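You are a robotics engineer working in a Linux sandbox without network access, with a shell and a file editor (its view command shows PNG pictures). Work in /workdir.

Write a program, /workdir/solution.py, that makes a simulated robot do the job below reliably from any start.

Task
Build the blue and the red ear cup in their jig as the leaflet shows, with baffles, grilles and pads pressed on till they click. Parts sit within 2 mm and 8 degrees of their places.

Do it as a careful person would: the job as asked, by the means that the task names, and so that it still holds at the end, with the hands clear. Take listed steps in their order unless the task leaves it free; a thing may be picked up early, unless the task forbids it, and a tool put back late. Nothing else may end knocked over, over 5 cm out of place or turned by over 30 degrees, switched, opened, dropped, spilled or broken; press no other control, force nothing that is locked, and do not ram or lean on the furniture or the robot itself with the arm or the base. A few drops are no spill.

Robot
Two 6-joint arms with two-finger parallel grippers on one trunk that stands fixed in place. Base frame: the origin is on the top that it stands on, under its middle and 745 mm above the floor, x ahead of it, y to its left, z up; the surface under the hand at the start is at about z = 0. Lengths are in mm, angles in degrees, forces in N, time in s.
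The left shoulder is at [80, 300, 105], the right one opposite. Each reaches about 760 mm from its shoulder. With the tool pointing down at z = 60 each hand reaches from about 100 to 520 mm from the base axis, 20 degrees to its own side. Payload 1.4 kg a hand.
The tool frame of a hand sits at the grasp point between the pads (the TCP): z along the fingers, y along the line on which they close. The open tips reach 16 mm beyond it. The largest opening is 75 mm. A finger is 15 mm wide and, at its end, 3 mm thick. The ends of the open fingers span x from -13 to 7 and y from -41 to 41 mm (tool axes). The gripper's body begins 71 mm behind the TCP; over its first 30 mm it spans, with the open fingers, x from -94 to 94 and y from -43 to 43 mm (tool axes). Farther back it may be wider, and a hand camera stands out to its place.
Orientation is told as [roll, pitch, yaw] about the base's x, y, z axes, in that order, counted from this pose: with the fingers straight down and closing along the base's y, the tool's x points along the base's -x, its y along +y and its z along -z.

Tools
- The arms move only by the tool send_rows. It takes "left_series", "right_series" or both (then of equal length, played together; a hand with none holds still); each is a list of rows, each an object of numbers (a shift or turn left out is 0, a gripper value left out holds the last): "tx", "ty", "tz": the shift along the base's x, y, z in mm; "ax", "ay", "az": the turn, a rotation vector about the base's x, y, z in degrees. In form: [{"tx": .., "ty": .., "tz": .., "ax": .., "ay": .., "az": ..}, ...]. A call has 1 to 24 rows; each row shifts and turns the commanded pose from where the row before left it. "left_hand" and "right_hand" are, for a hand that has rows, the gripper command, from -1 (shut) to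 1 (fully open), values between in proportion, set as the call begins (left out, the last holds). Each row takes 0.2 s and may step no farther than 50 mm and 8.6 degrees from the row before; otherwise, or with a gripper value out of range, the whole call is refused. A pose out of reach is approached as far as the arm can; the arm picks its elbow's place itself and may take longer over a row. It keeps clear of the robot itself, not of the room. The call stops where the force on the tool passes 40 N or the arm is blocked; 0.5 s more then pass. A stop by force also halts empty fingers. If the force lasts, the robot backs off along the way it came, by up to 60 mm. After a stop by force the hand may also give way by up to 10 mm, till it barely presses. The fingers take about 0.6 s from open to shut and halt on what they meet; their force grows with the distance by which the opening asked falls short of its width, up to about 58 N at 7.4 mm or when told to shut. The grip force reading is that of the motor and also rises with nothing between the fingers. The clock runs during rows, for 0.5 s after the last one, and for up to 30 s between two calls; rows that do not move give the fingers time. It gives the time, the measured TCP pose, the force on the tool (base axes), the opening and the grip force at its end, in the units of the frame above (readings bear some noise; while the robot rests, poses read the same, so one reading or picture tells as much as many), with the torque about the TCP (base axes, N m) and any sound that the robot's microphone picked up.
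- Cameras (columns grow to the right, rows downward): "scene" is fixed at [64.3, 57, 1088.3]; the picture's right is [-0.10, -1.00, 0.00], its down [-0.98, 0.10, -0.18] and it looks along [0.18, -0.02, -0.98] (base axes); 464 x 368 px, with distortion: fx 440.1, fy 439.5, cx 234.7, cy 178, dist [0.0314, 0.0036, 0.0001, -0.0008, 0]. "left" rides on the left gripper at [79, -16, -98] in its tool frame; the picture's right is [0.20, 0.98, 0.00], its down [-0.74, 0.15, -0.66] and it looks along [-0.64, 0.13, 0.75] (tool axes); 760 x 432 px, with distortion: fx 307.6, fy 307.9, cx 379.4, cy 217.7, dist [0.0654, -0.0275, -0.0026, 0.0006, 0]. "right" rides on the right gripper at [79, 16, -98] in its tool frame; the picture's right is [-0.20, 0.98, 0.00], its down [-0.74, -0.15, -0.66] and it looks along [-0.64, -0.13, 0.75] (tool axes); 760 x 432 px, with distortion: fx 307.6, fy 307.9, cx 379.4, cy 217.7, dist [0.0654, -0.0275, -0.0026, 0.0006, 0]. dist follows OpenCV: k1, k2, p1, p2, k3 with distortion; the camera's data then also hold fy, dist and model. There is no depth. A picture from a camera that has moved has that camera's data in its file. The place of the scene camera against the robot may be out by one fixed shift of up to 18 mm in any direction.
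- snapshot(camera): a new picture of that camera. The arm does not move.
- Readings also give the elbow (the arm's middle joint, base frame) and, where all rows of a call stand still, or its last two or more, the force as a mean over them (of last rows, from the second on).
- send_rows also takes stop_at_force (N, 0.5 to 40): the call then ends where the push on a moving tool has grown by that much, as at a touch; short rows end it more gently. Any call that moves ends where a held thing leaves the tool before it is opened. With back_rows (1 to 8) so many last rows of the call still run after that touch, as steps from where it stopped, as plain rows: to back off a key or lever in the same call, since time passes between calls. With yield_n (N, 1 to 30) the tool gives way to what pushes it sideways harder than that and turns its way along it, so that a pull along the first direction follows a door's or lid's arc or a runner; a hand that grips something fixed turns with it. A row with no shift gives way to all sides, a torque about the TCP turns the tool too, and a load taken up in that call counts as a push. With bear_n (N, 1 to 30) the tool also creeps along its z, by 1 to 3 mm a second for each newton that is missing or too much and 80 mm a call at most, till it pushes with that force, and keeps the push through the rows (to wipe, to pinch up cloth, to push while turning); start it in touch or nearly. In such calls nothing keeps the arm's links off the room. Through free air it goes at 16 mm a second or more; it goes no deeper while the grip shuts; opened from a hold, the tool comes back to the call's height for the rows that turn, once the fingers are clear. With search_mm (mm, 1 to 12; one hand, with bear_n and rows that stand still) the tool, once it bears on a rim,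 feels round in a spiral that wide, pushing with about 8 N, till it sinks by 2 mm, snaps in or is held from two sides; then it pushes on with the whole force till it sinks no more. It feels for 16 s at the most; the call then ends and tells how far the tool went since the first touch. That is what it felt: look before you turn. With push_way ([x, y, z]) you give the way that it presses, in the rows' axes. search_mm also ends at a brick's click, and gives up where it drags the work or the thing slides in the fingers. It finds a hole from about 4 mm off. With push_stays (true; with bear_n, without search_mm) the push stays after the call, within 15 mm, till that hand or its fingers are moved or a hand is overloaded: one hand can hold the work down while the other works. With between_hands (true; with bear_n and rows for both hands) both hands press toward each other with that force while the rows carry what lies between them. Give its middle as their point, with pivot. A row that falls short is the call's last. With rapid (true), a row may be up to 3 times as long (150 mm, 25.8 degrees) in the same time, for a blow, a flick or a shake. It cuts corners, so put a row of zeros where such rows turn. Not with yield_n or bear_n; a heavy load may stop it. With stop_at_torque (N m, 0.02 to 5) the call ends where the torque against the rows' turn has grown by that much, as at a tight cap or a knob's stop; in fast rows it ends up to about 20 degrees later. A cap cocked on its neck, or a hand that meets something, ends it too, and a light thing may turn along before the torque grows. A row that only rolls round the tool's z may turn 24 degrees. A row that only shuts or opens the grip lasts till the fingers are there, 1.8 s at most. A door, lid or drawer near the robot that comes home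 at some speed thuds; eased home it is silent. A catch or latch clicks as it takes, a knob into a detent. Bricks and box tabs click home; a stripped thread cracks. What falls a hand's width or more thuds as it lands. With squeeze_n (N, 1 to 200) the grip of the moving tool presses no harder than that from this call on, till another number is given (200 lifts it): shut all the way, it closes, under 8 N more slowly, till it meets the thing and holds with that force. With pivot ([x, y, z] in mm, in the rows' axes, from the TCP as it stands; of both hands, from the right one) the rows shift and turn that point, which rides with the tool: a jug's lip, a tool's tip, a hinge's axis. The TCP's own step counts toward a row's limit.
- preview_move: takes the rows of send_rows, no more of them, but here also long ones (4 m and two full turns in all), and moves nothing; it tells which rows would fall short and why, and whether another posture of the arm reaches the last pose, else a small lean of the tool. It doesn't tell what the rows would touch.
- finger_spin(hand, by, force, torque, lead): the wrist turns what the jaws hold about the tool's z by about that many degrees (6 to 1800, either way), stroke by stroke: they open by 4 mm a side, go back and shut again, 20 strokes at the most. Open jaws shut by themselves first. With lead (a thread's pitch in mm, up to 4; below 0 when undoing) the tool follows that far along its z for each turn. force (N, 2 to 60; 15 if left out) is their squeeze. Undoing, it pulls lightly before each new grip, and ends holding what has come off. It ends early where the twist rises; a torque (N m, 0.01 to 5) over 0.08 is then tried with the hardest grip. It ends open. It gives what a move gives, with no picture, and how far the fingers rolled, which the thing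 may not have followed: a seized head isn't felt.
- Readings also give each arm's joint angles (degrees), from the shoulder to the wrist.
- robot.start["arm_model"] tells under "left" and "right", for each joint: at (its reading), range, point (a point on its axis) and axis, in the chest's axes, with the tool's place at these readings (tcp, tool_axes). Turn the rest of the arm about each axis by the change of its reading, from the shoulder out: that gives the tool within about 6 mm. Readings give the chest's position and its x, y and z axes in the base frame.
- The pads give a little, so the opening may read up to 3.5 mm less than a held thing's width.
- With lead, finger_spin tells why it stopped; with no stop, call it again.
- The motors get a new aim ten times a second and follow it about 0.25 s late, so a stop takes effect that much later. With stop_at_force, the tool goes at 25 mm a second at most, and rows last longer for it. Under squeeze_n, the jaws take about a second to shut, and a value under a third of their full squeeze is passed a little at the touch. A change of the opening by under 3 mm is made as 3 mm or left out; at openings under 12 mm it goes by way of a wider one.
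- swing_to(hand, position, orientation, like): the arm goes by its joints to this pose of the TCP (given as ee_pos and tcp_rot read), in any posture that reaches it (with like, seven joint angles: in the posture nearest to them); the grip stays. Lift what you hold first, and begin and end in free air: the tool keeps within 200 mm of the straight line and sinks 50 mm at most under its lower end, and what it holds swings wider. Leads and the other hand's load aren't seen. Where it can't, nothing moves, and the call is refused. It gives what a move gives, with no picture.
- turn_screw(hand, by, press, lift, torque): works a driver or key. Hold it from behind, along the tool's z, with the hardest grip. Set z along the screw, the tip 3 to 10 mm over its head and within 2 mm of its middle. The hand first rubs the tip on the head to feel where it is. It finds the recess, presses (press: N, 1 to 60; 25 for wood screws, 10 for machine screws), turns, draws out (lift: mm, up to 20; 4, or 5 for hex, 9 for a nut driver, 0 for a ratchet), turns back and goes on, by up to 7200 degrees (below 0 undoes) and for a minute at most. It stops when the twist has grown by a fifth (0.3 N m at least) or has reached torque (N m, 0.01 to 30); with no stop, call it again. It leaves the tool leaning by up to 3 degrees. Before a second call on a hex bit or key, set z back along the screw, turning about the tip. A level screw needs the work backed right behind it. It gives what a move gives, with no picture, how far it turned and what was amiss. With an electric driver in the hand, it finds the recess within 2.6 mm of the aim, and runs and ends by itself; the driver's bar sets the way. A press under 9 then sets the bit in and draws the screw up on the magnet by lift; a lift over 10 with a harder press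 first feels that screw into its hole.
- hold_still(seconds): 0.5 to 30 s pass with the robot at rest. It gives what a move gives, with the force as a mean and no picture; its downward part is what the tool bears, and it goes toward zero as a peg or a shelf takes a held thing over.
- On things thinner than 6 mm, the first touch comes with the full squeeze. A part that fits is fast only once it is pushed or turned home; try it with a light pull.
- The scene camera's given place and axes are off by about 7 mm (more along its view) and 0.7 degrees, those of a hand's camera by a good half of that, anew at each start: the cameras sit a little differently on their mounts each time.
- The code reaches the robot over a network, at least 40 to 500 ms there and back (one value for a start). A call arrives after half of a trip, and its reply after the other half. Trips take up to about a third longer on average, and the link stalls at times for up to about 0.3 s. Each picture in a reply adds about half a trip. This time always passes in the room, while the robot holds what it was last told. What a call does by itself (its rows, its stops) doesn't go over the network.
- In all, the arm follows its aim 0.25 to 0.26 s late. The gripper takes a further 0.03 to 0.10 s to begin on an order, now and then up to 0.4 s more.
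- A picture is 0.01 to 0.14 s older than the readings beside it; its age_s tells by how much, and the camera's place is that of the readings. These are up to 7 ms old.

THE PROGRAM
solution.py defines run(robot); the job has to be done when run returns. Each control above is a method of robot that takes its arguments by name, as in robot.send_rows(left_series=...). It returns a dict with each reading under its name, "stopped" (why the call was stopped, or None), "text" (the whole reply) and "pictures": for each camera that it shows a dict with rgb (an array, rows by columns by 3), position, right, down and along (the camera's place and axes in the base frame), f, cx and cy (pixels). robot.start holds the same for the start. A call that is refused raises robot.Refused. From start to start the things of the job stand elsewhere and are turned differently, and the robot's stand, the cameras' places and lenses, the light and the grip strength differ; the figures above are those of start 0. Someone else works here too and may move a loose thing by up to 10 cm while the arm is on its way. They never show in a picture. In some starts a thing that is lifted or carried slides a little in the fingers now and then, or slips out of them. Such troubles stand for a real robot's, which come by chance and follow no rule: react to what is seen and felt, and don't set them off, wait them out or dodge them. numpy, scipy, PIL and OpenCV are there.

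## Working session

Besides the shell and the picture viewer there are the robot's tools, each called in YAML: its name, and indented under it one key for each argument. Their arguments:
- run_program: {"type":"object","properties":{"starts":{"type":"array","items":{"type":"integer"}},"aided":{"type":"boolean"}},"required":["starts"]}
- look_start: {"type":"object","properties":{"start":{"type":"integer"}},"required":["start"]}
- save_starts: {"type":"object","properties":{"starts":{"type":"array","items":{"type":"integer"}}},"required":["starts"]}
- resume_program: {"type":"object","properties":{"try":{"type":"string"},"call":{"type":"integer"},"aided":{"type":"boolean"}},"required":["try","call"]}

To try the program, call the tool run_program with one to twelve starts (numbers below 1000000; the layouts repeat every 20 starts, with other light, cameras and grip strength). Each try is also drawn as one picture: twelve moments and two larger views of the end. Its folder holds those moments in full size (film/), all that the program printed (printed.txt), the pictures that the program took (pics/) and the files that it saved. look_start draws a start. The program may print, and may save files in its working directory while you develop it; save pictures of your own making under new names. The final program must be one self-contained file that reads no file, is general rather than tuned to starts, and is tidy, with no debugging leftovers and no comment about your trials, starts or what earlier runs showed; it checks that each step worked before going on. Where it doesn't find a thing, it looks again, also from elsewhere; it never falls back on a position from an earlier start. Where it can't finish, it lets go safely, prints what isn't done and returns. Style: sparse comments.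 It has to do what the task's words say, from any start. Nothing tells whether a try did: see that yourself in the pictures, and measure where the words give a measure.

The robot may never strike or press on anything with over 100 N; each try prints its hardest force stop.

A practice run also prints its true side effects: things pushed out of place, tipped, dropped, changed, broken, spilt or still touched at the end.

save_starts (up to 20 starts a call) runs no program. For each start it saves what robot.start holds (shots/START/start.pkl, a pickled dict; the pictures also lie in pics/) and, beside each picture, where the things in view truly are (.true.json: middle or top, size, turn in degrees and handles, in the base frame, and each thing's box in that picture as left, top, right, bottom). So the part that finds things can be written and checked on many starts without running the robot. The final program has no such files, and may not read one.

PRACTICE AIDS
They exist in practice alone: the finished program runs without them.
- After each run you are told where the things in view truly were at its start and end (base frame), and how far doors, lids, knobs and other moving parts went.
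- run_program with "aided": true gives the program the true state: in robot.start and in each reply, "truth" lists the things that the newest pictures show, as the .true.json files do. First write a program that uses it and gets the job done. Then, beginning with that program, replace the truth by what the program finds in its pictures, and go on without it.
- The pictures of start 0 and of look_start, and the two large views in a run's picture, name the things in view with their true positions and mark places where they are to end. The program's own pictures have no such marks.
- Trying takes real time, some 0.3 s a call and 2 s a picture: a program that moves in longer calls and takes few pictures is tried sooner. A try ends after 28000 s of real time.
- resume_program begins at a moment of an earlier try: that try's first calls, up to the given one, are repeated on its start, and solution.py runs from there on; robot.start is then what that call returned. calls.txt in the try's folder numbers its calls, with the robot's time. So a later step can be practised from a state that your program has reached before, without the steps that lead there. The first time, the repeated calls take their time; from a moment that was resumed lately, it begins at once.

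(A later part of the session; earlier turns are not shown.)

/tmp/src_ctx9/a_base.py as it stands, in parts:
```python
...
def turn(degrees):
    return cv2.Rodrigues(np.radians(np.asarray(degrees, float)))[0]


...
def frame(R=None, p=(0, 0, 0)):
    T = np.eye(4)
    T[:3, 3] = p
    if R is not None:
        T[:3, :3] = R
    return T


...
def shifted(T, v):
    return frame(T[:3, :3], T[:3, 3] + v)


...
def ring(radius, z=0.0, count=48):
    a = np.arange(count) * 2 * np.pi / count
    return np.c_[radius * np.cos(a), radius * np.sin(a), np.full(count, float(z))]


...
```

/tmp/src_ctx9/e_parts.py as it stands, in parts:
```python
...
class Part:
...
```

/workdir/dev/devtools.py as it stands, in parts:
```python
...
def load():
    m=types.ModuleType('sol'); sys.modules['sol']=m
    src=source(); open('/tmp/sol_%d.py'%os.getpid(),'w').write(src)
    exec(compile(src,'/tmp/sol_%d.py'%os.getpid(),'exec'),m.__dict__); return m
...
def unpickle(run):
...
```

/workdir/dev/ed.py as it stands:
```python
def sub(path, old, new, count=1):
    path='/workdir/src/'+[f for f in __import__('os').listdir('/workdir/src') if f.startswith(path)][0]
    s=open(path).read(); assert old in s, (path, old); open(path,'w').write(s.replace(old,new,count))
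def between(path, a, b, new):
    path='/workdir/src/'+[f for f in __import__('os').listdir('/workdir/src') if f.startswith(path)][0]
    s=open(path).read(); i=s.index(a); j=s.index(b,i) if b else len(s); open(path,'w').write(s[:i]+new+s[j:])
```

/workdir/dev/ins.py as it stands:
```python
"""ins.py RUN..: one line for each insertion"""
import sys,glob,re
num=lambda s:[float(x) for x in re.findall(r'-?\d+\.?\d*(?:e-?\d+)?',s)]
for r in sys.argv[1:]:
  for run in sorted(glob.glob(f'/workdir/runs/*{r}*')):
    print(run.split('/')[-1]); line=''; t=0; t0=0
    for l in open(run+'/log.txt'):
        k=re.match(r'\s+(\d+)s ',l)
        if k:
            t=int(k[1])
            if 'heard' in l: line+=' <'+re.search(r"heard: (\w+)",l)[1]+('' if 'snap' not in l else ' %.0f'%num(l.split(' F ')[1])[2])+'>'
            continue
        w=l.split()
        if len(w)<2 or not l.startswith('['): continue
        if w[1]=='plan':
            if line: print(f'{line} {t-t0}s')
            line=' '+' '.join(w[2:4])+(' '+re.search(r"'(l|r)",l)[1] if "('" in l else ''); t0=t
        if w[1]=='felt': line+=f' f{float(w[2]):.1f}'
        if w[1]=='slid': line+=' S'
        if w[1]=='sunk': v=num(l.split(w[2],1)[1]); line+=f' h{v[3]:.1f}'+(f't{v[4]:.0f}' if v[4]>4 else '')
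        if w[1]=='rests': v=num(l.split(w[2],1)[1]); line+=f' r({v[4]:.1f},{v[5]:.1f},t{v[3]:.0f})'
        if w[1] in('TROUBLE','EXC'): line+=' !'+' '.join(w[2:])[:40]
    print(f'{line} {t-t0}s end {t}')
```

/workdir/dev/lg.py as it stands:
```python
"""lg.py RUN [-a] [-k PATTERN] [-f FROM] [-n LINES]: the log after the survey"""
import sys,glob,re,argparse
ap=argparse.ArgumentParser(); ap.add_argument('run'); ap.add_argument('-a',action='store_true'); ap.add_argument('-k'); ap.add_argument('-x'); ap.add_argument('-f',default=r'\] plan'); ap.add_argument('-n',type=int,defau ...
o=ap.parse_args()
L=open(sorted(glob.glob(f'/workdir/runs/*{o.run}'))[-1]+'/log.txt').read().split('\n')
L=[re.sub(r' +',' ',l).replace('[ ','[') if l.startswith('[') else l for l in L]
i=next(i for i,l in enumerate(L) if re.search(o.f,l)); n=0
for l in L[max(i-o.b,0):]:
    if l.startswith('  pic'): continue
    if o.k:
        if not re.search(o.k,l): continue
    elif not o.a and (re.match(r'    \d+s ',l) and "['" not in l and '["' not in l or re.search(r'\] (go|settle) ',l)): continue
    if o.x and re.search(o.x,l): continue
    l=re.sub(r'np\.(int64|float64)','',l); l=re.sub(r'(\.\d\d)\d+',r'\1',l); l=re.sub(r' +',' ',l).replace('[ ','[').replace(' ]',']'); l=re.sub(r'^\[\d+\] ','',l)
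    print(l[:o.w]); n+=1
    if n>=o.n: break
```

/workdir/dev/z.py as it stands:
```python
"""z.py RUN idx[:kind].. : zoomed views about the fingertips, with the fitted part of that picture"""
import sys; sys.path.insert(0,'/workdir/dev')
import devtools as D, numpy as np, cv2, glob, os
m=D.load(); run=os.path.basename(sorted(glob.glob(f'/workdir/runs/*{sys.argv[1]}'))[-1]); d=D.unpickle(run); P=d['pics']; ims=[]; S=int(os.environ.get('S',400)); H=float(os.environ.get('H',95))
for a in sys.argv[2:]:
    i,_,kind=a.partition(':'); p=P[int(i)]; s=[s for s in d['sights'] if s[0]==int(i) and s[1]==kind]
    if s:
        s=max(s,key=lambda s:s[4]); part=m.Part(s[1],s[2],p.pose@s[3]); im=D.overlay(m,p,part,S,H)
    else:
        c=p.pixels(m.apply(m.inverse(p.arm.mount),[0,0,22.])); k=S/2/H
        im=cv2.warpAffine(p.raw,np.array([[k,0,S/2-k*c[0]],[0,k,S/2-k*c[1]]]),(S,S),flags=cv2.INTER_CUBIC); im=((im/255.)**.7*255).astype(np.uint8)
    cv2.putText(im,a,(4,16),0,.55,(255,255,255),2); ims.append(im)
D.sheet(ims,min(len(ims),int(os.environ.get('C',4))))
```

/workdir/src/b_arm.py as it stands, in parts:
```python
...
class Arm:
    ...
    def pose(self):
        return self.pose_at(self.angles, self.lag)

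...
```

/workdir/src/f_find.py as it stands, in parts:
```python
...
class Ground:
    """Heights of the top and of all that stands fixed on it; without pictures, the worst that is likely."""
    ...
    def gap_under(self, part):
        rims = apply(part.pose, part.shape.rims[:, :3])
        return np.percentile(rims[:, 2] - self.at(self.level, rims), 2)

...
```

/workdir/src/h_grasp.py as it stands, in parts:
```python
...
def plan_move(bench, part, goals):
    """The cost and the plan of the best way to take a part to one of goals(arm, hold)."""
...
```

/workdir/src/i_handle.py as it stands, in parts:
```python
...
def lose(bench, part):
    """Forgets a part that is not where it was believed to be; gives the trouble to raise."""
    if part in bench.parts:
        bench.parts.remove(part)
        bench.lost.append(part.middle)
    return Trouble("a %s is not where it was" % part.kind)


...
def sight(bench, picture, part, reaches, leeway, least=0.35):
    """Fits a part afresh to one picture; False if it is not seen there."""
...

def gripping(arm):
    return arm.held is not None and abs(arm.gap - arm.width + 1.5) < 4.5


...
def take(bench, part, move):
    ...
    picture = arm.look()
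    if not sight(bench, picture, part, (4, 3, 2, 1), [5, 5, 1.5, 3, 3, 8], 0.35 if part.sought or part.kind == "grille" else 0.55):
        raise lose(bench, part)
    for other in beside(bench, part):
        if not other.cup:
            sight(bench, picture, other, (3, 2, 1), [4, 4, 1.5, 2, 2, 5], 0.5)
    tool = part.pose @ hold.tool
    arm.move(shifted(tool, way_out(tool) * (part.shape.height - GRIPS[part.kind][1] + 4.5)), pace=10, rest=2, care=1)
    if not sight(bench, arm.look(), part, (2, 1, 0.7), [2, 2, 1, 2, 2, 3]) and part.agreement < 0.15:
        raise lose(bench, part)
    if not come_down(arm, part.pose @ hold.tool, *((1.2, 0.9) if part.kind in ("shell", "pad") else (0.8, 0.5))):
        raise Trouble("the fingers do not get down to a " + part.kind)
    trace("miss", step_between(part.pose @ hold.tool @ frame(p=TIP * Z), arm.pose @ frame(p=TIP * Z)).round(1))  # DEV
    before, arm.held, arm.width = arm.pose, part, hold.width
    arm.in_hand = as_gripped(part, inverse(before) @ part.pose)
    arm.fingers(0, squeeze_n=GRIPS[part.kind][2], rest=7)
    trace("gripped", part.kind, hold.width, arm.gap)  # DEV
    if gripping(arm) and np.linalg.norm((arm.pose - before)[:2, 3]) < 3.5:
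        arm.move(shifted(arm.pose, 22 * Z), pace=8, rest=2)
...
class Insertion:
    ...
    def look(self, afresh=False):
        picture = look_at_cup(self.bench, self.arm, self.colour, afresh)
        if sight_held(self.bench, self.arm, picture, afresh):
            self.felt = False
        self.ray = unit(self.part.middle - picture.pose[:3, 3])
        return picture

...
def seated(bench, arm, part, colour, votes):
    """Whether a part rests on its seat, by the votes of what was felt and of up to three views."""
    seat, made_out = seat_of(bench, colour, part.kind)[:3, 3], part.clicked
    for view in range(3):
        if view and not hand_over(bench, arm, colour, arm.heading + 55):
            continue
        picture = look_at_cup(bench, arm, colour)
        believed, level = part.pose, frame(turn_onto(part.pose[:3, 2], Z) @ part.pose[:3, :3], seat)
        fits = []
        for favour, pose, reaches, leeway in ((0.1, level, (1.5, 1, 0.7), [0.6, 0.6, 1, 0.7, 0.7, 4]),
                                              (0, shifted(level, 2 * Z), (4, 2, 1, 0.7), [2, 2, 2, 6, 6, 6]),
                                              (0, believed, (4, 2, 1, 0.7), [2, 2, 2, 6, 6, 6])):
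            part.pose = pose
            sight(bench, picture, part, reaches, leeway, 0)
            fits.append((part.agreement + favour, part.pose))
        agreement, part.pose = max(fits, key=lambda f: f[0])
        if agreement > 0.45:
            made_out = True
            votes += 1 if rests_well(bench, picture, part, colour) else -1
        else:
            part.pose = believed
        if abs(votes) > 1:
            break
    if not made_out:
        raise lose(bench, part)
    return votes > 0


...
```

```bash
cd /workdir; cat > dev/t16.py <<'E'
"""where no pick exists: t16.py RUN kind tilt"""
import sys; sys.path.insert(0,'/workdir/dev')
import devtools as D, numpy as np, time, collections
np.set_printoptions(precision=1,suppress=True,linewidth=220)
m=D.load(); d=D.unpickle(sys.argv[1]); b=d['bench']
m.Arm.allowed=lambda s,a:True; m.Arm.widen=lambda s,g:0
b.ground=g=m.Ground(b.jig,b.pictures); b.parts=[]; b.failed=[]; rng=np.random.default_rng(0)
print(b.jig[:3,3])
for a in sys.argv[2:]:
    kind,tilt=a.split(':'); print(kind,tilt); t0=time.time()
    for x in range(660,39,-20):
        row=''
        for y in np.r_[np.arange(580,20,-60),0]+b.jig[1,3]:
            R=m.turn(m.turn([0,0,rng.uniform(0,360)])@m.X*float(tilt))@m.turn([0,0,rng.uniform(0,360)])
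            p=m.Part(kind,'red',m.frame(R,(x,y,0))); p.pose[2,3]-=g.gap_under(p)
            if g.at(g.fixed,m.ring(p.shape.radius)+p.middle).max()>10: row+=' #'; continue
            if 200<x<400 and abs(y)<400: row+='  '; continue
            c,mv=m.plan_move(b,p,lambda arm,hold:[(0,m.frame(m.turn([0,0,h-hold.azimuth]),(330,arm.sign*280,7))) for h in (0,)])
            row+=' X' if mv is None else ' %d'%min(c,9)
        print('%4d'%x,row,flush=True)
    print(time.time()-t0)
E
timeout 560 python dev/t16.py 030_start78 board:20 > /tmp/o1.txt & timeout 560 python dev/t16.py 030_start78 driver:0 > /tmp/o2.txt; wait; paste /tmp/o1.txt /tmp/o2.txt
```

```text
[246.6  64.9   8. ]	[246.6  64.9   8. ]
board 20	driver 0
 660  # # # # X 8 X # # # #	 660  # # # # X 9 X # # # #
 640  # # # # 9 X X # # # #	 640  # # # # 8 7 X # # # #
 620  # # # # 2 X X # # # #	 620  # # # # 7 3 X # # # #
 600  # # # # X 2 X # # # #	 600  # # # # 3 1 X # # # #
 580  # # # # 4 6 3 # # # #	 580  # # # # 3 1 9 # # # #
 560  # # # # 1 9 X # # # #	 560  # # # # 1 1 8 # # # #
 540  # # # # 8 5 8 # # # #	 540  # # # # 1 0 8 # # # #
 520  X X 3 X 5 2 9 # # # #	 520  X 9 7 3 0 0 5 # # # #
 500  X 1 1 7 0 1 2 # # # #	 500  X 5 3 2 0 0 1 # # # #
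 480  9 X 1 1 1 1 X # # # #	 480  X 3 1 0 0 0 0 # # # #
 460  X 6 0 1 1 0 1 X X 6 X	 460  X 1 0 0 0 0 0 3 5 3 3
 440  X 1 1 1 1 1 1 1 1 1 1	 440  X 1 0 0 0 0 0 0 0 0 0
 420  X X 3 1 1 1 1 1 3 1 1	 420  X 1 0 0 0 0 0 0 0 0 0
 400  X X 1 0 1 0 1 1 4 0 0	 400  X 1 0 0 0 0 0 2 0 0 0
 380  9 1 1 1 4            	 380  X 1 0 0 0            
 360  3 X 1 0 1            	 360  X 1 0 0 1            
 340  X 2 1 1 2            	 340  X 1 0 0 0            
 320  X 1 2 1 1            	 320  X 1 0 0 0            
 300  X X 0 1 1            	 300  X 1 0 0 0            
 280  X X 1 0 5         #  	 280  X 1 0 0 0         #  
 260  X 0 2 0 3       # #  	 260  X 1 0 0 0       # # #
 240  X 3 1 1 1         #  	 240  X 1 0 0 0       # # #
 220  X X 1 0 1         #  	 220  X 1 0 0 0         #  
 200  X 1 1 2 1 1 3 1 1 # 0	 200  X 1 0 0 0 2 3 1 0 # 0
 180  X 1 1 1 1 3 X 6 4 0 1	 180  X 1 0 0 1 2 3 2 1 0 1
 160  X 5 2 3 4 4 4 3 4 3 1	 160  X 1 0 0 1 3 4 2 0 0 0
 140  X 3 1 1 2 5 X X 2 2 2	 140  X 1 0 0 2 6 9 3 1 0 0
 120  X 5 2 3 4 X 9 3 3 1 1	 120  X 2 0 0 3 X # 5 1 0 0
 100  X 1 1 2 # # # # 2 1 4	 100  X 2 0 0 # # # # 1 0 1
  80  X 1 1 3 # # # # 3 2 3	  80  X 2 0 1 # # # # 2 1 2
  60  4 3 0 2 # # # # 3 4 4	  60  X 2 0 1 # # # # 3 1 6
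  40  X 2 1 3 # # # # 3 6 X	  40  X 2 0 1 # # # # 2 2 #
92.510666847229	492.40197682380676
```

```bash
cd /workdir; cat > /tmp/e.py <<'E'
from ed import *
sub('i','''def gripping(arm):''','''def best_sight(bench, picture, part, guesses):
    """Fits a part from several (favour, pose, reaches, leeway); keeps the best fit and tells how good it is."""
    fits = []
    for favour, part.pose, reaches, leeway in guesses:
        sight(bench, picture, part, reaches, leeway, 0)
        fits.append((part.agreement + favour, part.agreement, part.pose))
    score, part.agreement, part.pose = max(fits, key=lambda fit: fit[0])
    return score


def gripping(arm):''')
between('i','''    fits = []
    for favour, pose''' if False else '''        fits = []
        for favour, pose, reaches, leeway in ((0.1''','''            made_out = True''','''        guesses = [(0, pose, (4, 2, 1, 0.7), [2, 2, 2, 6, 6, 6]) for pose in (shifted(level, 2 * Z), believed)]
        if best_sight(bench, picture, part, [(0.1, level, (1.5, 1, 0.7), [0.6, 0.6, 1, 0.7, 0.7, 4])] + guesses) > 0.45:
''')
sub('i','''    if not sight(bench, arm.look(), part, (2, 1, 0.7), [2, 2, 1, 2, 2, 3]) and part.agreement < 0.15:
        raise lose(bench, part)
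''','''    picture, believed = arm.look(), part.pose
    ray = part.middle - picture.pose[:3, 3]
    guesses = [(-0.03 * abs(up), shifted(believed, up * ray / ray[2]), (2, 1, 0.7), [2, 2, 1, 2, 2, 3]) for up in (0, 3, -3)]
    if best_sight(bench, picture, part, guesses) < 0.35:
        part.pose = believed
    if part.agreement < 0.15:
        raise lose(bench, part)
''')
E
PYTHONPATH=dev python /tmp/e.py; python -c "
import sys; sys.path.insert(0,'dev')
import devtools as D; D.load()"; sed -n '/^def seated/,/^def press/p' src/i_handle.py; cp dev/stub.py solution.py
```

```text
def seated(bench, arm, part, colour, votes):
    """Whether a part rests on its seat, by the votes of what was felt and of up to three views."""
    seat, made_out = seat_of(bench, colour, part.kind)[:3, 3], part.clicked
    for view in range(3):
        if view and not hand_over(bench, arm, colour, arm.heading + 55):
            continue
        picture = look_at_cup(bench, arm, colour)
        believed, level = part.pose, frame(turn_onto(part.pose[:3, 2], Z) @ part.pose[:3, :3], seat)
        guesses = [(0, pose, (4, 2, 1, 0.7), [2, 2, 2, 6, 6, 6]) for pose in (shifted(level, 2 * Z), believed)]
        if best_sight(bench, picture, part, [(0.1, level, (1.5, 1, 0.7), [0.6, 0.6, 1, 0.7, 0.7, 4])] + guesses) > 0.45:
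            made_out = True
            votes += 1 if rests_well(bench, picture, part, colour) else -1
        else:
            part.pose = believed
        if abs(votes) > 1:
            break
    if not made_out:
        raise lose(bench, part)
    return votes > 0


def press(bench, arm, part, colour, forces):
```

run_program:
  starts: [78,79,77,61,62,63,65,66]
  aided: true

```text
start 78: the program ran to its end; ended at 1208 s after 1029 calls; force stops 0; side effects: none; picture: runs/036_start78/film.png
truly, at the start (base frame, mm): cup shell middle [381.0, 180.0, 12.0], turned 100.0 degrees; lamp lens middle [176.0, 190.0, 5.0], turned -57.0 degrees; round lamp board middle [348.0, 59.0, 7.0], turned 7.0 degrees; speaker driver middle [202.0, 22.0, 14.0], turned -43.0 degrees; cup shell middle [405.0, -94.0, 16.0], turned -150.0 degrees; lamp lens middle [171.0, 109.0, 5.0], turned -4.0 degrees; round lamp board middle [429.0, -7.0, 7.0], turned -75.0 degrees; speaker driver middle [193.0, -87.0, 6.0], turned 124.0 degrees; baffle ring middle [349.0, 410.0, 18.0], turned -90.0 degrees; speaker grille middle [328.0, 323.0, 10.0], turned -61.0 degrees; ear pad middle [541.0, 317.0, 8.0], turned 38.0 degrees; baffle ring middle [348.0, -281.0, 18.0], turned -90.0 degrees; speaker grille middle [339.0, -195.0, 10.0], turned -122.0 degrees; ear pad middle [310.0, -21.0, 14.0], turned 83.0 degrees; small driver carton middle [607.0, -405.0, 50.0], turned -95.0 degrees; leaflet middle [583.0, 25.0, 133.0], turned -91.0 degrees
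truly, at the end (base frame, mm): cup shell middle [246.0, 118.0, 20.0], turned 70.0 degrees; cup shell middle [247.0, 12.0, 20.0], turned -89.0 degrees; baffle ring middle [246.0, 118.0, 33.0], turned -151.0 degrees; speaker grille middle [246.0, 118.0, 41.0], turned -106.0 degrees; ear pad middle [246.0, 118.0, 46.0], turned -8.0 degrees; baffle ring middle [247.0, 12.0, 33.0], turned -30.0 degrees; speaker grille middle [247.0, 12.0, 41.0], turned -80.0 degrees; ear pad middle [247.0, 12.0, 46.0], turned 131.0 degrees; small driver carton middle [607.0, -405.0, 50.0], turned -95.0 degrees; small pad carton middle [607.0, 545.0, 50.0], turned -92.0 degrees
Both cups are built.

start 79: the program ran to its end; ended at 1212 s after 1179 calls; force stops 0; side effects: none; picture: runs/036_start79/film.png
truly, at the start (base frame, mm): cup shell middle [356.0, 94.0, 17.0], turned -113.0 degrees; lamp lens middle [290.0, -80.0, 13.0], turned 35.0 degrees; round lamp board middle [181.0, 64.0, 7.0], turned 14.0 degrees; speaker driver middle [144.0, 217.0, 6.0], turned 0.0 degrees; cup shell middle [439.0, 34.0, 12.0], turned 93.0 degrees; lamp lens middle [447.0, -124.0, 5.0], turned -59.0 degrees; round lamp board middle [183.0, -75.0, 7.0], turned 84.0 degrees; speaker driver middle [151.0, -326.0, 6.0], turned 132.0 degrees; baffle ring middle [399.0, 310.0, 18.0], turned -90.0 degrees; speaker grille middle [317.0, 315.0, 16.0], turned -90.0 degrees; ear pad middle [330.0, 202.0, 14.0], turned -7.0 degrees; baffle ring middle [399.0, -380.0, 18.0], turned -90.0 degrees; speaker grille middle [324.0, -322.0, 12.0], turned -76.0 degrees; ear pad middle [322.0, -500.0, 8.0], turned 7.0 degrees; small pad carton middle [657.0, 445.0, 50.0], turned -92.0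 degrees; leaflet middle [599.0, -18.0, 133.0], turned -91.0 degrees
truly, at the end (base frame, mm): cup shell middle [297.0, 18.0, 20.0], turned -115.0 degrees; cup shell middle [296.0, -87.0, 20.0], turned 90.0 degrees; baffle ring middle [297.0, 18.0, 33.0], turned -137.0 degrees; speaker grille middle [297.0, 18.0, 41.0], turned -152.0 degrees; ear pad middle [297.0, 18.0, 46.0], turned -39.0 degrees; baffle ring middle [296.0, -87.0, 33.0], turned -32.0 degrees; speaker grille middle [296.0, -87.0, 41.0], turned -42.0 degrees; ear pad middle [296.0, -87.0, 46.0], turned 80.0 degrees; small pad carton middle [657.0, 445.0, 50.0], turned -92.0 degrees; small driver carton middle [657.0, -505.0, 50.0], turned -95.0 degrees
Trying again: a board is not where it was
Both cups are built.

start 77: the program ran to its end; ended at 1511 s after 2480 calls; force stops 0; side effects: none; picture: runs/036_start77/film.png
truly, at the start (base frame, mm): cup shell middle [236.0, -58.0, 19.0], turned -20.0 degrees; lamp lens middle [247.0, 301.0, 11.0], turned 43.0 degrees; round lamp board middle [298.0, 512.0, 7.0], turned -3.0 degrees; speaker driver middle [73.0, 166.0, 6.0], turned 141.0 degrees; cup shell middle [360.0, 20.0, 12.0], turned -167.0 degrees; lamp lens middle [424.0, -324.0, 5.0], turned -91.0 degrees; round lamp board middle [216.0, 80.0, 15.0], turned -135.0 degrees; speaker driver middle [366.0, 108.0, 6.0], turned -79.0 degrees; baffle ring middle [349.0, 411.0, 18.0], turned -89.0 degrees; ear pad middle [323.0, 326.0, 14.0], turned -143.0 degrees; baffle ring middle [348.0, -279.0, 18.0], turned -93.0 degrees; speaker grille middle [291.0, -190.0, 10.0], turned -94.0 degrees; ear pad middle [414.0, -192.0, 12.0], turned -176.0 degrees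; leaflet middle [535.0, 118.0, 133.0], turned -98.0 degrees; small driver carton middle [607.0, -405.0, 50.0], turned -95.0 degrees; small pad carton middle [607.0, 545.0, 50.0], turned -92.0 degrees
truly, at the end (base frame, mm): cup shell middle [246.0, 118.0, 20.0], turned 4.0 degrees; cup shell middle [247.0, 12.0, 20.0], turned -179.0 degrees; baffle ring middle [246.0, 118.0, 33.0], turned -151.0 degrees; speaker grille middle [246.0, 118.0, 41.0], turned -173.0 degrees; ear pad middle [246.0, 118.0, 46.0], turned 171.0 degrees; baffle ring middle [247.0, 12.0, 33.0], turned -34.0 degrees; speaker grille middle [247.0, 12.0, 41.0], turned -64.0 degrees; ear pad middle [247.0, 12.0, 46.0], turned -110.0 degrees; small driver carton middle [607.0, -405.0, 50.0], turned -95.0 degrees; small pad carton middle [607.0, 545.0, 50.0], turned -92.0 degrees; leaflet middle [535.0, 118.0, 133.0], turned -98.0 degrees
Trying again: a driver is not where it was
Both cups are built.

start 61: the program ran to its end; ended at 1230 s after 904 calls; force stops 0; side effects: none; picture: runs/036_start61/film.png
truly, at the start (base frame, mm): cup shell middle [114.0, 128.0, 12.0], turned -61.0 degrees; lamp lens middle [507.0, 291.0, 5.0], turned -159.0 degrees; speaker driver middle [201.0, 23.0, 6.0], turned 61.0 degrees; cup shell middle [286.0, -313.0, 18.0], turned 144.0 degrees; lamp lens middle [390.0, 46.0, 5.0], turned -127.0 degrees; round lamp board middle [395.0, -130.0, 7.0], turned -64.0 degrees; speaker driver middle [500.0, -406.0, 6.0], turned 22.0 degrees; baffle ring middle [399.0, 260.0, 18.0], turned -90.0 degrees; speaker grille middle [317.0, 265.0, 16.0], turned -90.0 degrees; ear pad middle [496.0, 220.0, 8.0], turned 117.0 degrees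; baffle ring middle [399.0, -430.0, 18.0], turned -90.0 degrees; speaker grille middle [317.0, -435.0, 16.0], turned -90.0 degrees; ear pad middle [266.0, -219.0, 12.0], turned -58.0 degrees; leaflet middle [600.0, -89.0, 133.0], turned -93.0 degrees; small pad carton middle [657.0, 395.0, 50.0], turned -92.0 degrees; small driver carton middle [657.0, -555.0, 50.0], turned -95.0 degrees
truly, at the end (base frame, mm): cup shell middle [297.0, -32.0, 20.0], turned -97.0 degrees; cup shell middle [296.0, -138.0, 20.0], turned -157.0 degrees; baffle ring middle [297.0, -32.0, 33.0], turned -143.0 degrees; speaker grille middle [297.0, -32.0, 41.0], turned -131.0 degrees; ear pad middle [297.0, -32.0, 46.0], turned 63.0 degrees; baffle ring middle [296.0, -138.0, 33.0], turned -27.0 degrees; speaker grille middle [296.0, -138.0, 41.0], turned -26.0 degrees; ear pad middle [296.0, -138.0, 46.0], turned -91.0 degrees; small pad carton middle [657.0, 395.0, 50.0], turned -92.0 degrees
Both cups are built.

start 62: the program ran to its end; ended at 1093 s after 972 calls; force stops 0; side effects: none; picture: runs/036_start62/film.png
truly, at the start (base frame, mm): cup shell middle [400.0, 428.0, 12.0], turned 16.0 degrees; lamp lens middle [465.0, -130.0, 5.0], turned 83.0 degrees; round lamp board middle [229.0, 399.0, 7.0], turned -12.0 degrees; speaker driver middle [437.0, 37.0, 6.0], turned -153.0 degrees; cup shell middle [171.0, -287.0, 12.0], turned -80.0 degrees; lamp lens middle [475.0, -212.0, 5.0], turned -151.0 degrees; round lamp board middle [468.0, -451.0, 7.0], turned -99.0 degrees; speaker driver middle [322.0, -133.0, 14.0], turned -149.0 degrees; baffle ring middle [399.0, 310.0, 18.0], turned -90.0 degrees; speaker grille middle [397.0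, 181.0, 10.0], turned -92.0 degrees; ear pad middle [211.0, -23.0, 8.0], turned 59.0 degrees; baffle ring middle [399.0, -380.0, 18.0], turned -90.0 degrees; speaker grille middle [317.0, -385.0, 16.0], turned -90.0 degrees; ear pad middle [291.0, -229.0, 14.0], turned 126.0 degrees; small pad carton middle [657.0, 445.0, 50.0], turned -92.0 degrees; leaflet middle [611.0, -54.0, 133.0], turned -92.0 degrees
truly, at the end (base frame, mm): cup shell middle [297.0, 18.0, 20.0], turned -49.0 degrees; cup shell middle [297.0, -88.0, 20.0], turned -101.0 degrees; speaker driver middle [297.0, -88.0, 36.0], turned 175.0 degrees; baffle ring middle [297.0, 18.0, 33.0], turned -138.0 degrees; speaker grille middle [297.0, 18.0, 41.0], turned -112.0 degrees; ear pad middle [297.0, 18.0, 46.0], turned 87.0 degrees; baffle ring middle [297.0, -88.0, 33.0], turned -33.0 degrees; speaker grille middle [297.0, -88.0, 41.0], turned -32.0 degrees; ear pad middle [297.0, -88.0, 46.0], turned 149.0 degrees; small pad carton middle [657.0, 445.0, 50.0], turned -92.0 degrees; small driver carton middle [657.0, -505.0, 50.0], turned -95.0 degrees
Both cups are built.

start 63: the program ran to its end; ended at 1504 s after 1035 calls; force stops 6, the hardest at 53 N; side effects: none; picture: runs/036_start63/film.png
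truly, at the start (base frame, mm): lamp lens middle [392.0, 460.0, 5.0], turned 14.0 degrees; speaker driver middle [415.0, 26.0, 6.0], turned 36.0 degrees; cup shell middle [440.0, -70.0, 12.0], turned -174.0 degrees; lamp lens middle [96.0, -122.0, 5.0], turned -168.0 degrees; round lamp board middle [448.0, -135.0, 7.0], turned -159.0 degrees; speaker driver middle [357.0, -67.0, 6.0], turned -108.0 degrees; baffle ring middle [399.0, 360.0, 18.0], turned -90.0 degrees; speaker grille middle [317.0, 365.0, 16.0], turned -90.0 degrees; ear pad middle [372.0, 249.0, 14.0], turned -155.0 degrees; baffle ring middle [400.0, -331.0, 18.0], turned -95.0 degrees; speaker grille middle [315.0, -267.0, 12.0], turned -84.0 degrees; ear pad middle [600.0, -214.0, 8.0], turned -29.0 degrees; leaflet middle [622.0, 74.0, 133.0], turned -94.0 degrees; small driver carton middle [657.0, -455.0, 50.0], turned -95.0 degrees; small pad carton middle [657.0, 495.0, 50.0], turned -92.0 degrees
truly, at the end (base frame, mm): cup shell middle [296.0, 68.0, 20.0], turned 1.0 degrees; speaker driver middle [415.0, 26.0, 6.0], turned 36.0 degrees; cup shell middle [296.0, -38.0, 20.0], turned 158.0 degrees; speaker driver middle [341.0, -424.0, 6.0], turned -167.0 degrees; baffle ring middle [296.0, 68.0, 33.0], turned -133.0 degrees; speaker grille middle [317.0, 365.0, 16.0], turned -90.0 degrees; ear pad middle [372.0, 249.0, 14.0], turned -155.0 degrees; baffle ring middle [295.0, -40.0, 35.0], turned -48.0 degrees; speaker grille middle [315.0, -267.0, 12.0], turned -84.0 degrees; ear pad middle [600.0, -214.0, 8.0], turned -29.0 degrees; small driver carton middle [657.0, -455.0, 50.0], turned -95.0 degrees; small pad carton middle [657.0, 495.0, 50.0], turned -92.0 degrees
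Trying again: a baffle does not sit well in the red cup
Trying again: a baffle is not where it was
Trying again: no baffle was found for the red cup
Trying again: no baffle was found for the red cup
Trying again: no baffle was found for the red cup
Trying again: no baffle was found for the red cup
Trying again: no baffle was found for the red cup
EXC

start 65: the program ran to its end; ended at 1293 s after 1115 calls; force stops 0; side effects: none; picture: runs/036_start65/film.png
truly, at the start (base frame, mm): cup shell middle [572.0, 313.0, 12.0], turned -57.0 degrees; lamp lens middle [210.0, 97.0, 5.0], turned -33.0 degrees; round lamp board middle [466.0, 206.0, 7.0], turned -140.0 degrees; speaker driver middle [286.0, 61.0, 14.0], turned -159.0 degrees; cup shell middle [287.0, -120.0, 18.0], turned 118.0 degrees; lamp lens middle [207.0, -285.0, 5.0], turned 150.0 degrees; round lamp board middle [259.0, -21.0, 15.0], turned 90.0 degrees; speaker driver middle [470.0, 42.0, 6.0], turned -160.0 degrees; baffle ring middle [399.0, 410.0, 18.0], turned -90.0 degrees; speaker grille middle [374.0, 316.0, 10.0], turned -101.0 degrees; ear pad middle [438.0, 126.0, 8.0], turned 63.0 degrees; baffle ring middle [399.0, -280.0, 18.0], turned -90.0 degrees; speaker grille middle [317.0, -285.0, 16.0], turned -90.0 degrees; ear pad middle [179.0, -159.0, 8.0], turned 80.0 degrees; small driver carton middle [657.0, -405.0, 50.0], turned -95.0 degrees; leaflet middle [627.0, 26.0, 133.0], turned -92.0 degrees
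truly, at the end (base frame, mm): cup shell middle [297.0, 118.0, 20.0], turned 26.0 degrees; cup shell middle [297.0, 13.0, 20.0], turned 128.0 degrees; baffle ring middle [297.0, 118.0, 33.0], turned -140.0 degrees; speaker grille middle [297.0, 118.0, 41.0], turned -140.0 degrees; ear pad middle [297.0, 118.0, 46.0], turned 56.0 degrees; baffle ring middle [297.0, 13.0, 33.0], turned -35.0 degrees; speaker grille middle [297.0, 13.0, 41.0], turned -74.0 degrees; ear pad middle [297.0, 13.0, 46.0], turned 24.0 degrees; small driver carton middle [657.0, -405.0, 50.0], turned -95.0 degrees
Trying again: the left arm was stopped (out of reach)
Trying again: a grille does not go into the red cup
Trying again: there is no clear way to a pad
Both cups are built.

start 66: the program ran to its end; ended at 1273 s after 1062 calls; force stops 0; side effects: none; picture: runs/036_start66/film.png
truly, at the start (base frame, mm): cup shell middle [436.0, -60.0, 12.0], turned 65.0 degrees; lamp lens middle [350.0, 365.0, 5.0], turned -68.0 degrees; round lamp board middle [133.0, 183.0, 7.0], turned 55.0 degrees; speaker driver middle [200.0, -48.0, 6.0], turned 8.0 degrees; cup shell middle [437.0, -174.0, 12.0], turned -123.0 degrees; round lamp board middle [297.0, -100.0, 15.0], turned -156.0 degrees; speaker driver middle [373.0, -305.0, 12.0], turned 157.0 degrees; baffle ring middle [399.0, 260.0, 18.0], turned -90.0 degrees; speaker grille middle [317.0, 265.0, 16.0], turned -90.0 degrees; baffle ring middle [399.0, -430.0, 18.0], turned -90.0 degrees; speaker grille middle [317.0, -435.0, 16.0], turned -90.0 degrees; ear pad middle [167.0, -222.0, 8.0], turned -26.0 degrees; small pad carton middle [657.0, 395.0, 50.0], turned -92.0 degrees; leaflet middle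 [605.0, -6.0, 133.0], turned -87.0 degrees; small driver carton middle [657.0, -555.0, 50.0], turned -95.0 degrees
truly, at the end (base frame, mm): cup shell middle [297.0, -32.0, 20.0], turned 45.0 degrees; cup shell middle [297.0, -138.0, 20.0], turned -163.0 degrees; baffle ring middle [297.0, -32.0, 33.0], turned -148.0 degrees; speaker grille middle [297.0, -32.0, 41.0], turned -133.0 degrees; ear pad middle [297.0, -32.0, 46.0], turned 142.0 degrees; baffle ring middle [297.0, -138.0, 33.0], turned -41.0 degrees; speaker grille middle [297.0, -138.0, 41.0], turned -22.0 degrees; ear pad middle [297.0, -138.0, 46.0], turned 25.0 degrees; small pad carton middle [657.0, 395.0, 50.0], turned -92.0 degrees
Trying again: there is no clear way to a board
Trying again: a driver does not sit well in the blue cup
Both cups are built.
```

```bash
cd /workdir; python dev/ins.py 036_start63 036_start65 036_start66; python dev/lg.py 036_start63 -f 'plan baffle red' -n 90 -w 190 -x 'anchor|sight shell'
```

```text
036_start63
 shell blue l h0.9 r(-0.1,-0.3,t0) 38s
 shell red r h-0.5 r(0.7,-1.7,t0) 53s
 lens blue l f1.1 h0.3 r(-0.2,0.0,t0) 73s
 lens red l S f0.3 h0.4 r(0.5,0.5,t0) 78s
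 board blue l f1.3 h0.0 r(0.2,-0.2,t0) 73s
 board red r 0s
 aside board r 45s
 board red r f0.1 h0.3 r(-0.7,0.7,t0) 52s
 baffle blue l h1.3 r(-0.8,-0.1,t2) <snap 28> r(-0.1,-0.0,t0) 70s
 baffle red r h0.1 r(0.4,-1.9,t0) !a baffle does not sit well in the red cu 132s
 baffle red 0s
 aside driver r S 75s
 baffle red 0s
 aside baffle !a baffle is not where it was !no baffle was found for the red cup !no baffle was found for the red cup !no baffle was found for the red cup !no baffle was found for the red cup !no baffle was found for the red cup !Traceback (most recent call last): 587s end 1504
036_start65
 aside driver l 29s
 shell blue l 0s
 aside shell l 48s
 shell blue l h0.4 r(-0.2,-1.5,t1) 38s
 aside board r 34s
 shell red r h-1.8 r(0.3,-2.2,t1) 35s
 lens blue l f1.4 h0.3 r(-0.3,0.4,t0) 74s
 lens red r f1.4 h0.3 r(0.1,-0.6,t0) 62s
 board blue l f0.7 h-0.0 r(-0.1,-0.1,t0) 50s
 board red r f0.0 h0.2 r(0.3,-0.1,t0) 50s
 baffle blue l h2.2 r(-0.2,0.8,t0) <snap 23> r(-0.0,-0.1,t0) 66s
 baffle red r h1.7 r(0.1,0.6,t0) <snap 21> r(0.1,-1.2,t0) 62s
 driver blue l !the left arm was stopped (out of reach) 19s
 driver blue l f0.7 h0.7 r(0.1,0.2,t0) 52s
 driver red r f-1.5 h1.4 r(0.3,0.6,t0) 48s
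 grille blue l h2.2 r(-0.2,1.6,t0) <snap 28> r(-0.1,0.7,t0) 64s
 grille red r S h1.9t9 S h6.4 h6.2 h6.6 h6.4 h6.1 h6.3 h5.9 h6.1 h6.4 h6.1 h6.5 h6.3 h6.5 !a grille does not go into the red cup 207s
 grille red r h1.2 r(-0.3,1.2,t0) <snap 22> r(-0.2,0.4,t0) 50s
 pad blue l h2.0 r(-0.6,2.3,t0) <snap 23> r(-0.2,1.3,t0) 56s
 pad red l !there is no clear way to a pad 3s
 pad red r S h2.2t7 r(-0.5,3.7,t1) <snap 22> r(-0.3,0.2,t1) 70s end 1293
036_start66
 aside lens r 57s
 shell blue r S h0.4 r(-0.1,-0.5,t0) 44s
 aside board l S 49s
 shell red r h-0.1 r(0.3,-1.7,t0) 56s
 lens blue l f1.7 h0.5 r(-0.3,0.4,t0) 64s
 lens red r f0.4 h0.5 r(-0.1,0.1,t0) 50s
 board blue r !there is no clear way to a board 3s
 board blue l S f0.7 h-0.2 r(-0.2,-0.0,t0) 81s
 board red r f-0.3 h0.1 r(0.4,-0.1,t0) 66s
 baffle blue l h1.1 r(0.1,0.5,t0) <snap 23> r(-0.1,-0.5,t0) 69s
 baffle red r S h1.7 r(0.3,0.4,t0) <snap 21> r(0.0,-0.4,t0) 58s
 driver blue r f-0.8 h1.5 r(-0.6,1.8,t5) r(-0.5,3.0,t4) r(-0.0,1.1,t4) r(-0.3,2.5,t4) r(-0.0,2.9,t5) r(0.1,2.6,t0) r(0.3,2.2,t4) !a driver does not sit well in the blue c 98s
 driver blue l S f-1.6 h1.1 r(-0.5,0.5,t0) 93s
 driver red r S f-0.9 h2.1 r(0.4,0.3,t0) 44s
 grille blue l h2.3 r(-0.1,1.2,t0) <snap 21> r(-0.1,0.7,t0) 86s
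 grille red r h2.0 r(-0.2,1.3,t0) <snap 24> r(0.1,0.6,t0) 58s
 pad blue l h1.0 r(-0.5,1.3,t0) <snap 23> r(-0.6,-0.0,t0) 72s
 pad red r S h1.8 r(0.2,1.7,t0) <snap 28> r(0.0,0.5,t0) 65s end 1273
plan baffle red [400. -330. 18.] 1.7 ('right', (0), 4)
 sight baffle pic 117 agr 0.88 at [401.1 -331.1 17.3] tilt 1.3 moved [1. -1. -0.3] TRUE [400.0, -331.0, 18.0] t0 y-95.0
 sight baffle pic 118 agr 0.87 at [401.9 -331. 17.4] tilt 2.0 moved [0.8 0.2 0.1] TRUE [400.0, -331.0, 18.0] t0 y-95.0
 sight baffle pic 118 agr 0.64 at [400.3 -330.3 19.8] tilt 0.6 moved [1.4 0.4 -0.6] TRUE [400.0, -331.0, 18.0] t0 y-95.0
 sight baffle pic 118 agr 0.78 at [403.4 -331.2 15.2] tilt 3.7 moved [0.2 0.5 0.9] TRUE [400.0, -331.0, 18.0] t0 y-95.0
miss [-0.2 -0.1 0.4 -0.3 0.4 0.8]
gripped baffle 56 54.8
 sight baffle pic 119 agr 0.83 at [403.3 -330.6 38.8] tilt 2.2 moved [-0.3 -0. 0.1] TRUE [402.0, -331.0, 39.0] t0 y-97.0
 sight baffle pic 119 agr 0.83 at [403.3 -330.6 38.8] tilt 2.3 moved [-0.3 -0. 0.1] TRUE [402.0, -331.0, 39.0] t0 y-97.0
held [0.3 -0. -0.1 -0. -0.1 -0.] [0.96 0.83]
 sight baffle pic 120 agr 0.77 at [294.3 -33.9 59.2] tilt 0.6 moved [0.1 -0. -0.3] TRUE [293.0, -36.0, 61.0] t2 y-48.0
 sight baffle pic 120 agr 0.76 at [294.4 -33.9 59.1] tilt 0.6 moved [0.1 0. -0.4] TRUE [293.0, -36.0, 61.0] t2 y-48.0
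held [0. -0.1 0.3 -0. 0.2 -0.] [0.9 0.76]
 sight baffle pic 121 agr 0.93 at [296.1 -37.3 41.2] tilt 0.3 moved [0. 0.1 -0.] TRUE [295.0, -39.0, 43.0] t2 y-49.0
 sight baffle pic 121 agr 0.93 at [296.1 -37.3 41.2] tilt 0.5 moved [0. 0.1 -0.] TRUE [295.0, -39.0, 43.0] t2 y-49.0
held [-0.1 0. 0. 0.1 0. -0.] [1.06 0.93]
 sight baffle pic 122 agr 0.90 at [297.2 -36.3 40.3] tilt 0.3 moved [-0.1 0. 0.1] TRUE [296.0, -38.0, 43.0] t2 y-48.0
 sight baffle pic 122 agr 0.90 at [297.2 -36.3 40.3] tilt 0.6 moved [-0.1 -0. 0.1] TRUE [296.0, -38.0, 43.0] t2 y-48.0
held [0. 0. -0.1 0.1 -0.1 -0.] [1.03 0.9]
aim [0. 0. 0.] [-0.02 -0.56 0.] 7.32 0.2
 sight baffle pic 123 agr 0.91 at [297.2 -36.4 38.4] tilt 0.5 moved [-0. 0. 0.1] TRUE [296.0, -38.0, 40.0] t2 y-48.0
 sight baffle pic 123 agr 0.91 at [297.1 -36.5 38.5] tilt 0.9 moved [-0.1 -0.1 0.2] TRUE [296.0, -38.0, 40.0] t2 y-48.0
held [-0. 0. -0.1 0.2 -0. -0.] [1.04 0.91]
aim [0. 0. 0.] [0.15 -0.4 0.] 5.39 0.3
dipped 5.43 [-3. -4.3 0.9]
dipped 0.21 [-3.9 -4.3 3.2]
 sight baffle pic 124 agr 0.83 at [296. -37.9 32.9] tilt 1.6 moved [0.1 0. -0.1] TRUE [295.0, -40.0, 35.0] t3 y-48.0
 sight baffle pic 124 agr 0.84 at [295.9 -38. 33.2] tilt 2.0 moved [-0.1 -0.1 0.2] TRUE [295.0, -40.0, 35.0] t3 y-48.0
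held [-0.1 -0. 0.1 0.1 0.1 -0.] [0.96 0.84]
sunk baffle 0 [-1. -1.74 0.05] 1.5
 sight baffle pic 125 agr 0.91 at [296.6 -37.1 32.] tilt 0.3 moved [-0.3 -0.8 -0.9] TRUE [295.0, -39.0, 35.0] t3 y-48.0
 sight baffle pic 125 agr 0.75 at [296.2 -37.4 33.2] tilt 2.5 moved [-0.7 -1.3 -1.7] TRUE [295.0, -39.0, 35.0] t3 y-48.0
 sight baffle pic 125 agr 0.93 at [296.1 -37.5 33.] tilt 1.6 moved [0.3 0.4 0.] TRUE [295.0, -39.0, 35.0] t3 y-48.0
rests baffle [-0.31 -0.8 -0.85] 0.3 0.44 -1.91 0
dipped 1.69 [-4. -5. 2.2]
dipped 0.08 [-2.8 -4.8 3.]
press 5 [0. 0.1 2.1 -0.4 0.3 0.3] [0.7 1.4 9.9]
press 10 [-0.1 0.1 1.7 -0.4 0.2 0.3] [-0.5 -1.4 15.4]
press 15 [0.1 0.2 1.4 -0.3 0.2 0.3] [-0.2 2.1 23.1]
press 20 [-1.4 -1.1 -0.5 -0.7 0.5 0.3] [-1.2 0.2 27.9]
press 25 [-2.1 -1. -3.4 -0.8 0.6 0.3] [2.4 4.9 35.5]
 795s r n6 tip [296.2 -35.3 43.7] F [0.8 0.7 6.6] gap 34.8 ['stops so far: 1, the hardest at 42 N', 'stopped in row 5 (right hand): the force on the tool passed its limit at 42 N (the readin
press 30 [-0.1 0.1 1.1 -0.4 0.1 0.4] [0.8 0.7 6.6]
 797s r n6 tip [295.9 -34.6 44.] F [1.4 0.6 7.1] gap 34.8 ['stops so far: 2, the hardest at 48 N', 'stopped in row 5 (right hand): the force on the tool passed its limit at 48 N (the reading
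press 35 [-0.3 0.4 1.2 -0.6 0.1 0.5] [1.4 0.6 7.1]
 799s r n6 tip [295.9 -34.8 44.8] F [0.9 1.1 6.9] gap 34.8 ['stops so far: 3, the hardest at 52 N', 'stopped in row 5 (right hand): the force on the tool passed its limit at 52 N (the readin
press 40 [-0.3 0.3 1.1 -0.9 0.3 0.5] [0.9 1.1 6.9]
 801s r n5 tip [296.3 -35.9 37.6] F [1.1 -0.3 4.6] gap 34.8 ['stops so far: 3, the hardest at 52 N']
 802s r n5 tip [293.2 -39.4 48.5] F [0.3 0.2 -3.5] gap 34.8 ['stops so far: 3, the hardest at 52 N']
regained left [0. 0. 0.] [0.01 0.29 -0.5 -0.09 0.01 0.07]
regained right [0. 0. 0.] [-0.1 -0.11 0.01 0.12 -0.07 0.]
 808s r n13 tip [297.9 -35.1 61.9] F [3.6 4.3 0.6] gap 34.8 ['stops so far: 3, the hardest at 52 N']
 811s r n3 tip [296.9 -37.6 63.6] F [-2.9 -6.5 -2.9] gap 34.8 {'right_hand': -0.04} ['stops so far: 3, the hardest at 52 N']
 812s r n4 tip [297.5 -36.1 44.] F [0.6 1. 2.8] gap 34.8 ['stops so far: 3, the hardest at 52 N']
 814s r n2 tip [297. -36.1 40.3] F [1.2 1.9 0.6] gap 34.8 ['stops so far: 3, the hardest at 52 N']
 815s r n2 tip [297. -36. 40.3] F [1.1 1.4 -0.3] gap 34.8 ['stops so far: 3, the hardest at 52 N']
 816s r n2 tip [297.1 -36.4 40.2] F [-0.1 0.1 -0.5] gap 34.8 ['stops so far: 3, the hardest at 52 N']
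 817s r n2 tip [297.1 -36.1 40.1] F [-0.6 -1. -0.9] gap 34.8 ['stops so far: 3, the hardest at 52 N']
 819s r n5 tip [296.9 -36.2 38.8] F [-2.9 -5.5 2.9] gap 34.8 ['stops so far: 3, the hardest at 52 N']
dipped 1.38 [-2.9 -5.5 2.9]
 821s r n5 tip [296.8 -36.3 38.4] F [-2.4 -4.6 3.3] gap 34.8 ['stops so far: 3, the hardest at 52 N']
dipped 0.41 [-2.4 -4.6 3.3]
 823s r n6 tip [296.3 -35.8 38.4] F [0.3 0. 9.2] gap 34.8 ['stops so far: 3, the hardest at 52 N']
press 5 [-0.6 0.5 2.3 -0.5 0.7 0.4] [0.3 0. 9.2]
 825s r n6 tip [296.2 -36.2 38.1] F [0.3 1. 15.8] gap 34.8 ['stops so far: 3, the hardest at 52 N']
press 10 [-0.7 0. 2.1 -0.5 0.8 0.4] [0.3 1. 15.8]
 827s r n6 tip [294.5 -36.8 36.9] F [0.2 2.1 22.9] gap 34.8 ['stops so far: 3, the hardest at 52 N']
press 15 [-2.4 -0.5 0.8 -0.7 0.9 0.5] [0.2 2.1 22.9]
 829s r n6 tip [294.1 -36.4 34.8] F [2.3 3.6 29.] gap 34.8 ['stops so far: 3, the hardest at 52 N']
press 20 [-2.7 -0.1 -1.3 -0.8 1. 0.6] [2.3 3.6 29.]
 831s r n6 tip [294. -36.5 32.9] F [2.2 3.5 35.4] gap 34.8 ['stops so far: 3, the hardest at 52 N']
press 25 [-2.9 -0.2 -3.2 -0.8 1.1 0.6] [2.2 3.5 35.4]
 833s r n6 tip [298.1 -35.2 43.8] F [1.4 1. 7.2] gap 34.8 ['stops so far: 4, the hardest at 52 N', 'stopped in row 5 (right hand): the force on the tool passed its limit at 41 N (the reading
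press 30 [-1.1 0.5 1. -0.7 0.6 0.5] [1.4 1. 7.2]
 835s r n6 tip [298.6 -34.7 44.1] F [0.7 1.2 6.7] gap 34.8 ['stops so far: 5, the hardest at 52 N', 'stopped in row 5 (right hand): the force on the tool passed its limit at 48 N (the readin
press 35 [-1.1 0.4 1. -1. 0.6 0.6] [0.7 1.2 6.7]
 837s r n6 tip [298.9 -34.7 45.] F [1.3 0.7 7.7] gap 34.8 ['stops so far: 6, the hardest at 53 N', 'stopped in row 5 (right hand): the force on the tool passed its limit at 53 N (the reading
press 40 [-1.1 0.4 0.9 -1.1 0.6 0.6] [1.3 0.7 7.7]
 839s r n5 tip [296.1 -35.9 37.5] F [1. -0.3 4.6] gap 34.8 ['stops so far: 6, the hardest at 53 N']
 840s r n5 tip [291.7 -35.8 52.2] F [-0.2 -0.5 -3.3] gap 34.8 ['stops so far: 6, the hardest at 53 N']
TROUBLE a baffle does not sit well in the red cup
 842s r n3 tip [289.5 -37.5 54.5] F [0. -1.7 -2.3] gap 34.8 ['stops so far: 6, the hardest at 53 N']
plan baffle red [297. -37. 32.] inf None
plan aside driver [358. -65. 6.] ('right', (30), 9, array([344., -424., 1.]))
regained left [0. 0. 0.] [0.01 -0.11 0.36 0.04 0.01 0.07]
regained right [0. 0. 0.] [-0.02 0.11 0.17 0.1 -0.08 -0.03]
 859s l n3 tip [232.7 421.4 123.5] F [-3.4 0.4 0.8] gap 35.6 ['stops so far: 6, the hardest at 53 N']
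 860s r n4 tip [289.7 -36.2 56.9] F [-1.3 -2.1 -1.3] gap 53.6 {'right_hand': 0.43} ['stops so far: 6, the hardest at 53 N']
 865s r n16 tip [363. -64.1 50.3] F [-7. -3.9 -2.1] gap 53.6 {'right_hand': 0.43} ['stops so far: 6, the hardest at 53 N']
 sight driver pic 127 agr 0.80 at [358.1 -66.5 5.8] tilt 2.1 moved [0.5 -1.1 -0.2] TRUE [357.0, -67.0, 6.0] t3 y-108.0
```

```bash
cd /workdir; grep -E -A2 '^  pic (120|121|122|123|124|125|126) ' runs/036_start63/log.txt | grep -v '^--' | grep -v baffle| cut -c1-170; grep 'sight board' runs/036_start63/log.txt | tail -4 | cut -c1-170;  S=450 H=80 python dev/z.py 036_start63 123:baffle 124:baffle 125:baffle 126
```

```text
  pic 120 right
[681] anchor 153 0.82 [ 0.46  0.16  0.43  0.14 -0.13  0.02]
  sight shell pic 120 agr 0.73 at [296.3 -36.9  20.4] tilt 0.0 moved [-0.5 -0.6 -0.3] TRUE [296.0, -38.0, 20.0] t0 y157.0
  pic 121 right
[686] anchor 137 0.79 [ 0.68  1.02  0.52 -0.04 -0.06  0.04]
  sight shell pic 121 agr 0.90 at [296.4 -36.9  20.6] tilt 0.0 moved [-0.4 -0.6 -0.1] TRUE [296.0, -38.0, 20.0] t0 y157.0
  pic 122 right
  sight shell pic 122 agr 0.78 at [296.8 -36.2  20.7] tilt 0.0 moved [-0.1  0.  -0. ] TRUE [296.0, -38.0, 20.0] t0 y157.0
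  pic 123 right
  sight shell pic 123 agr 0.97 at [296.8 -36.1  20.7] tilt 0.0 moved [-0.1  0.2  0. ] TRUE [296.0, -38.0, 20.0] t0 y157.0
  pic 124 right
  sight shell pic 124 agr 0.91 at [296.6 -36.4  20.7] tilt 0.0 moved [-0.2 -0.2 -0. ] TRUE [296.0, -38.0, 20.0] t0 y157.0
  pic 125 right
[713] anchor 165 0.82 [ 0.01  0.65  0.1  -0.1  -0.08  0.01]
  sight shell pic 125 agr 0.86 at [296.4 -36.8  20.5] tilt 0.0 moved [-0.5 -0.6 -0.2] TRUE [296.0, -37.0, 20.0] t0 y157.0
  pic 126 right
[750] anchor 124 0.72 [-0.39  1.4   0.83  0.36  0.04  0.06]
  sight shell pic 126 agr 0.49 at [297.  -36.9  20.6] tilt 0.0 moved [ 0.1 -0.6 -0.1] TRUE [296.0, -38.0, 20.0] t0 y158.0
  sight board pic 106 agr 0.84 at [296.3 -35.2  20.9] tilt 1.0 moved [ 0.2  1.1 -0.7] TRUE [295.0, -38.0, 21.0] t1 y-90.0
  sight board pic 107 agr 0.78 at [296.2 -35.9  21.6] tilt 0.1 moved [-0.6  0.3  0.3] TRUE [295.0, -38.0, 21.0] t0 y-90.0
  sight board pic 107 agr 0.76 at [296.1 -36.3  22.3] tilt 0.6 moved [-0.8 -0.  -1. ] TRUE [295.0, -38.0, 21.0] t0 y-90.0
  sight board pic 107 agr 0.80 at [296.1 -35.9  21.6] tilt 0.8 moved [0.3 0.6 0.1] TRUE [295.0, -38.0, 21.0] t0 y-90.0
```

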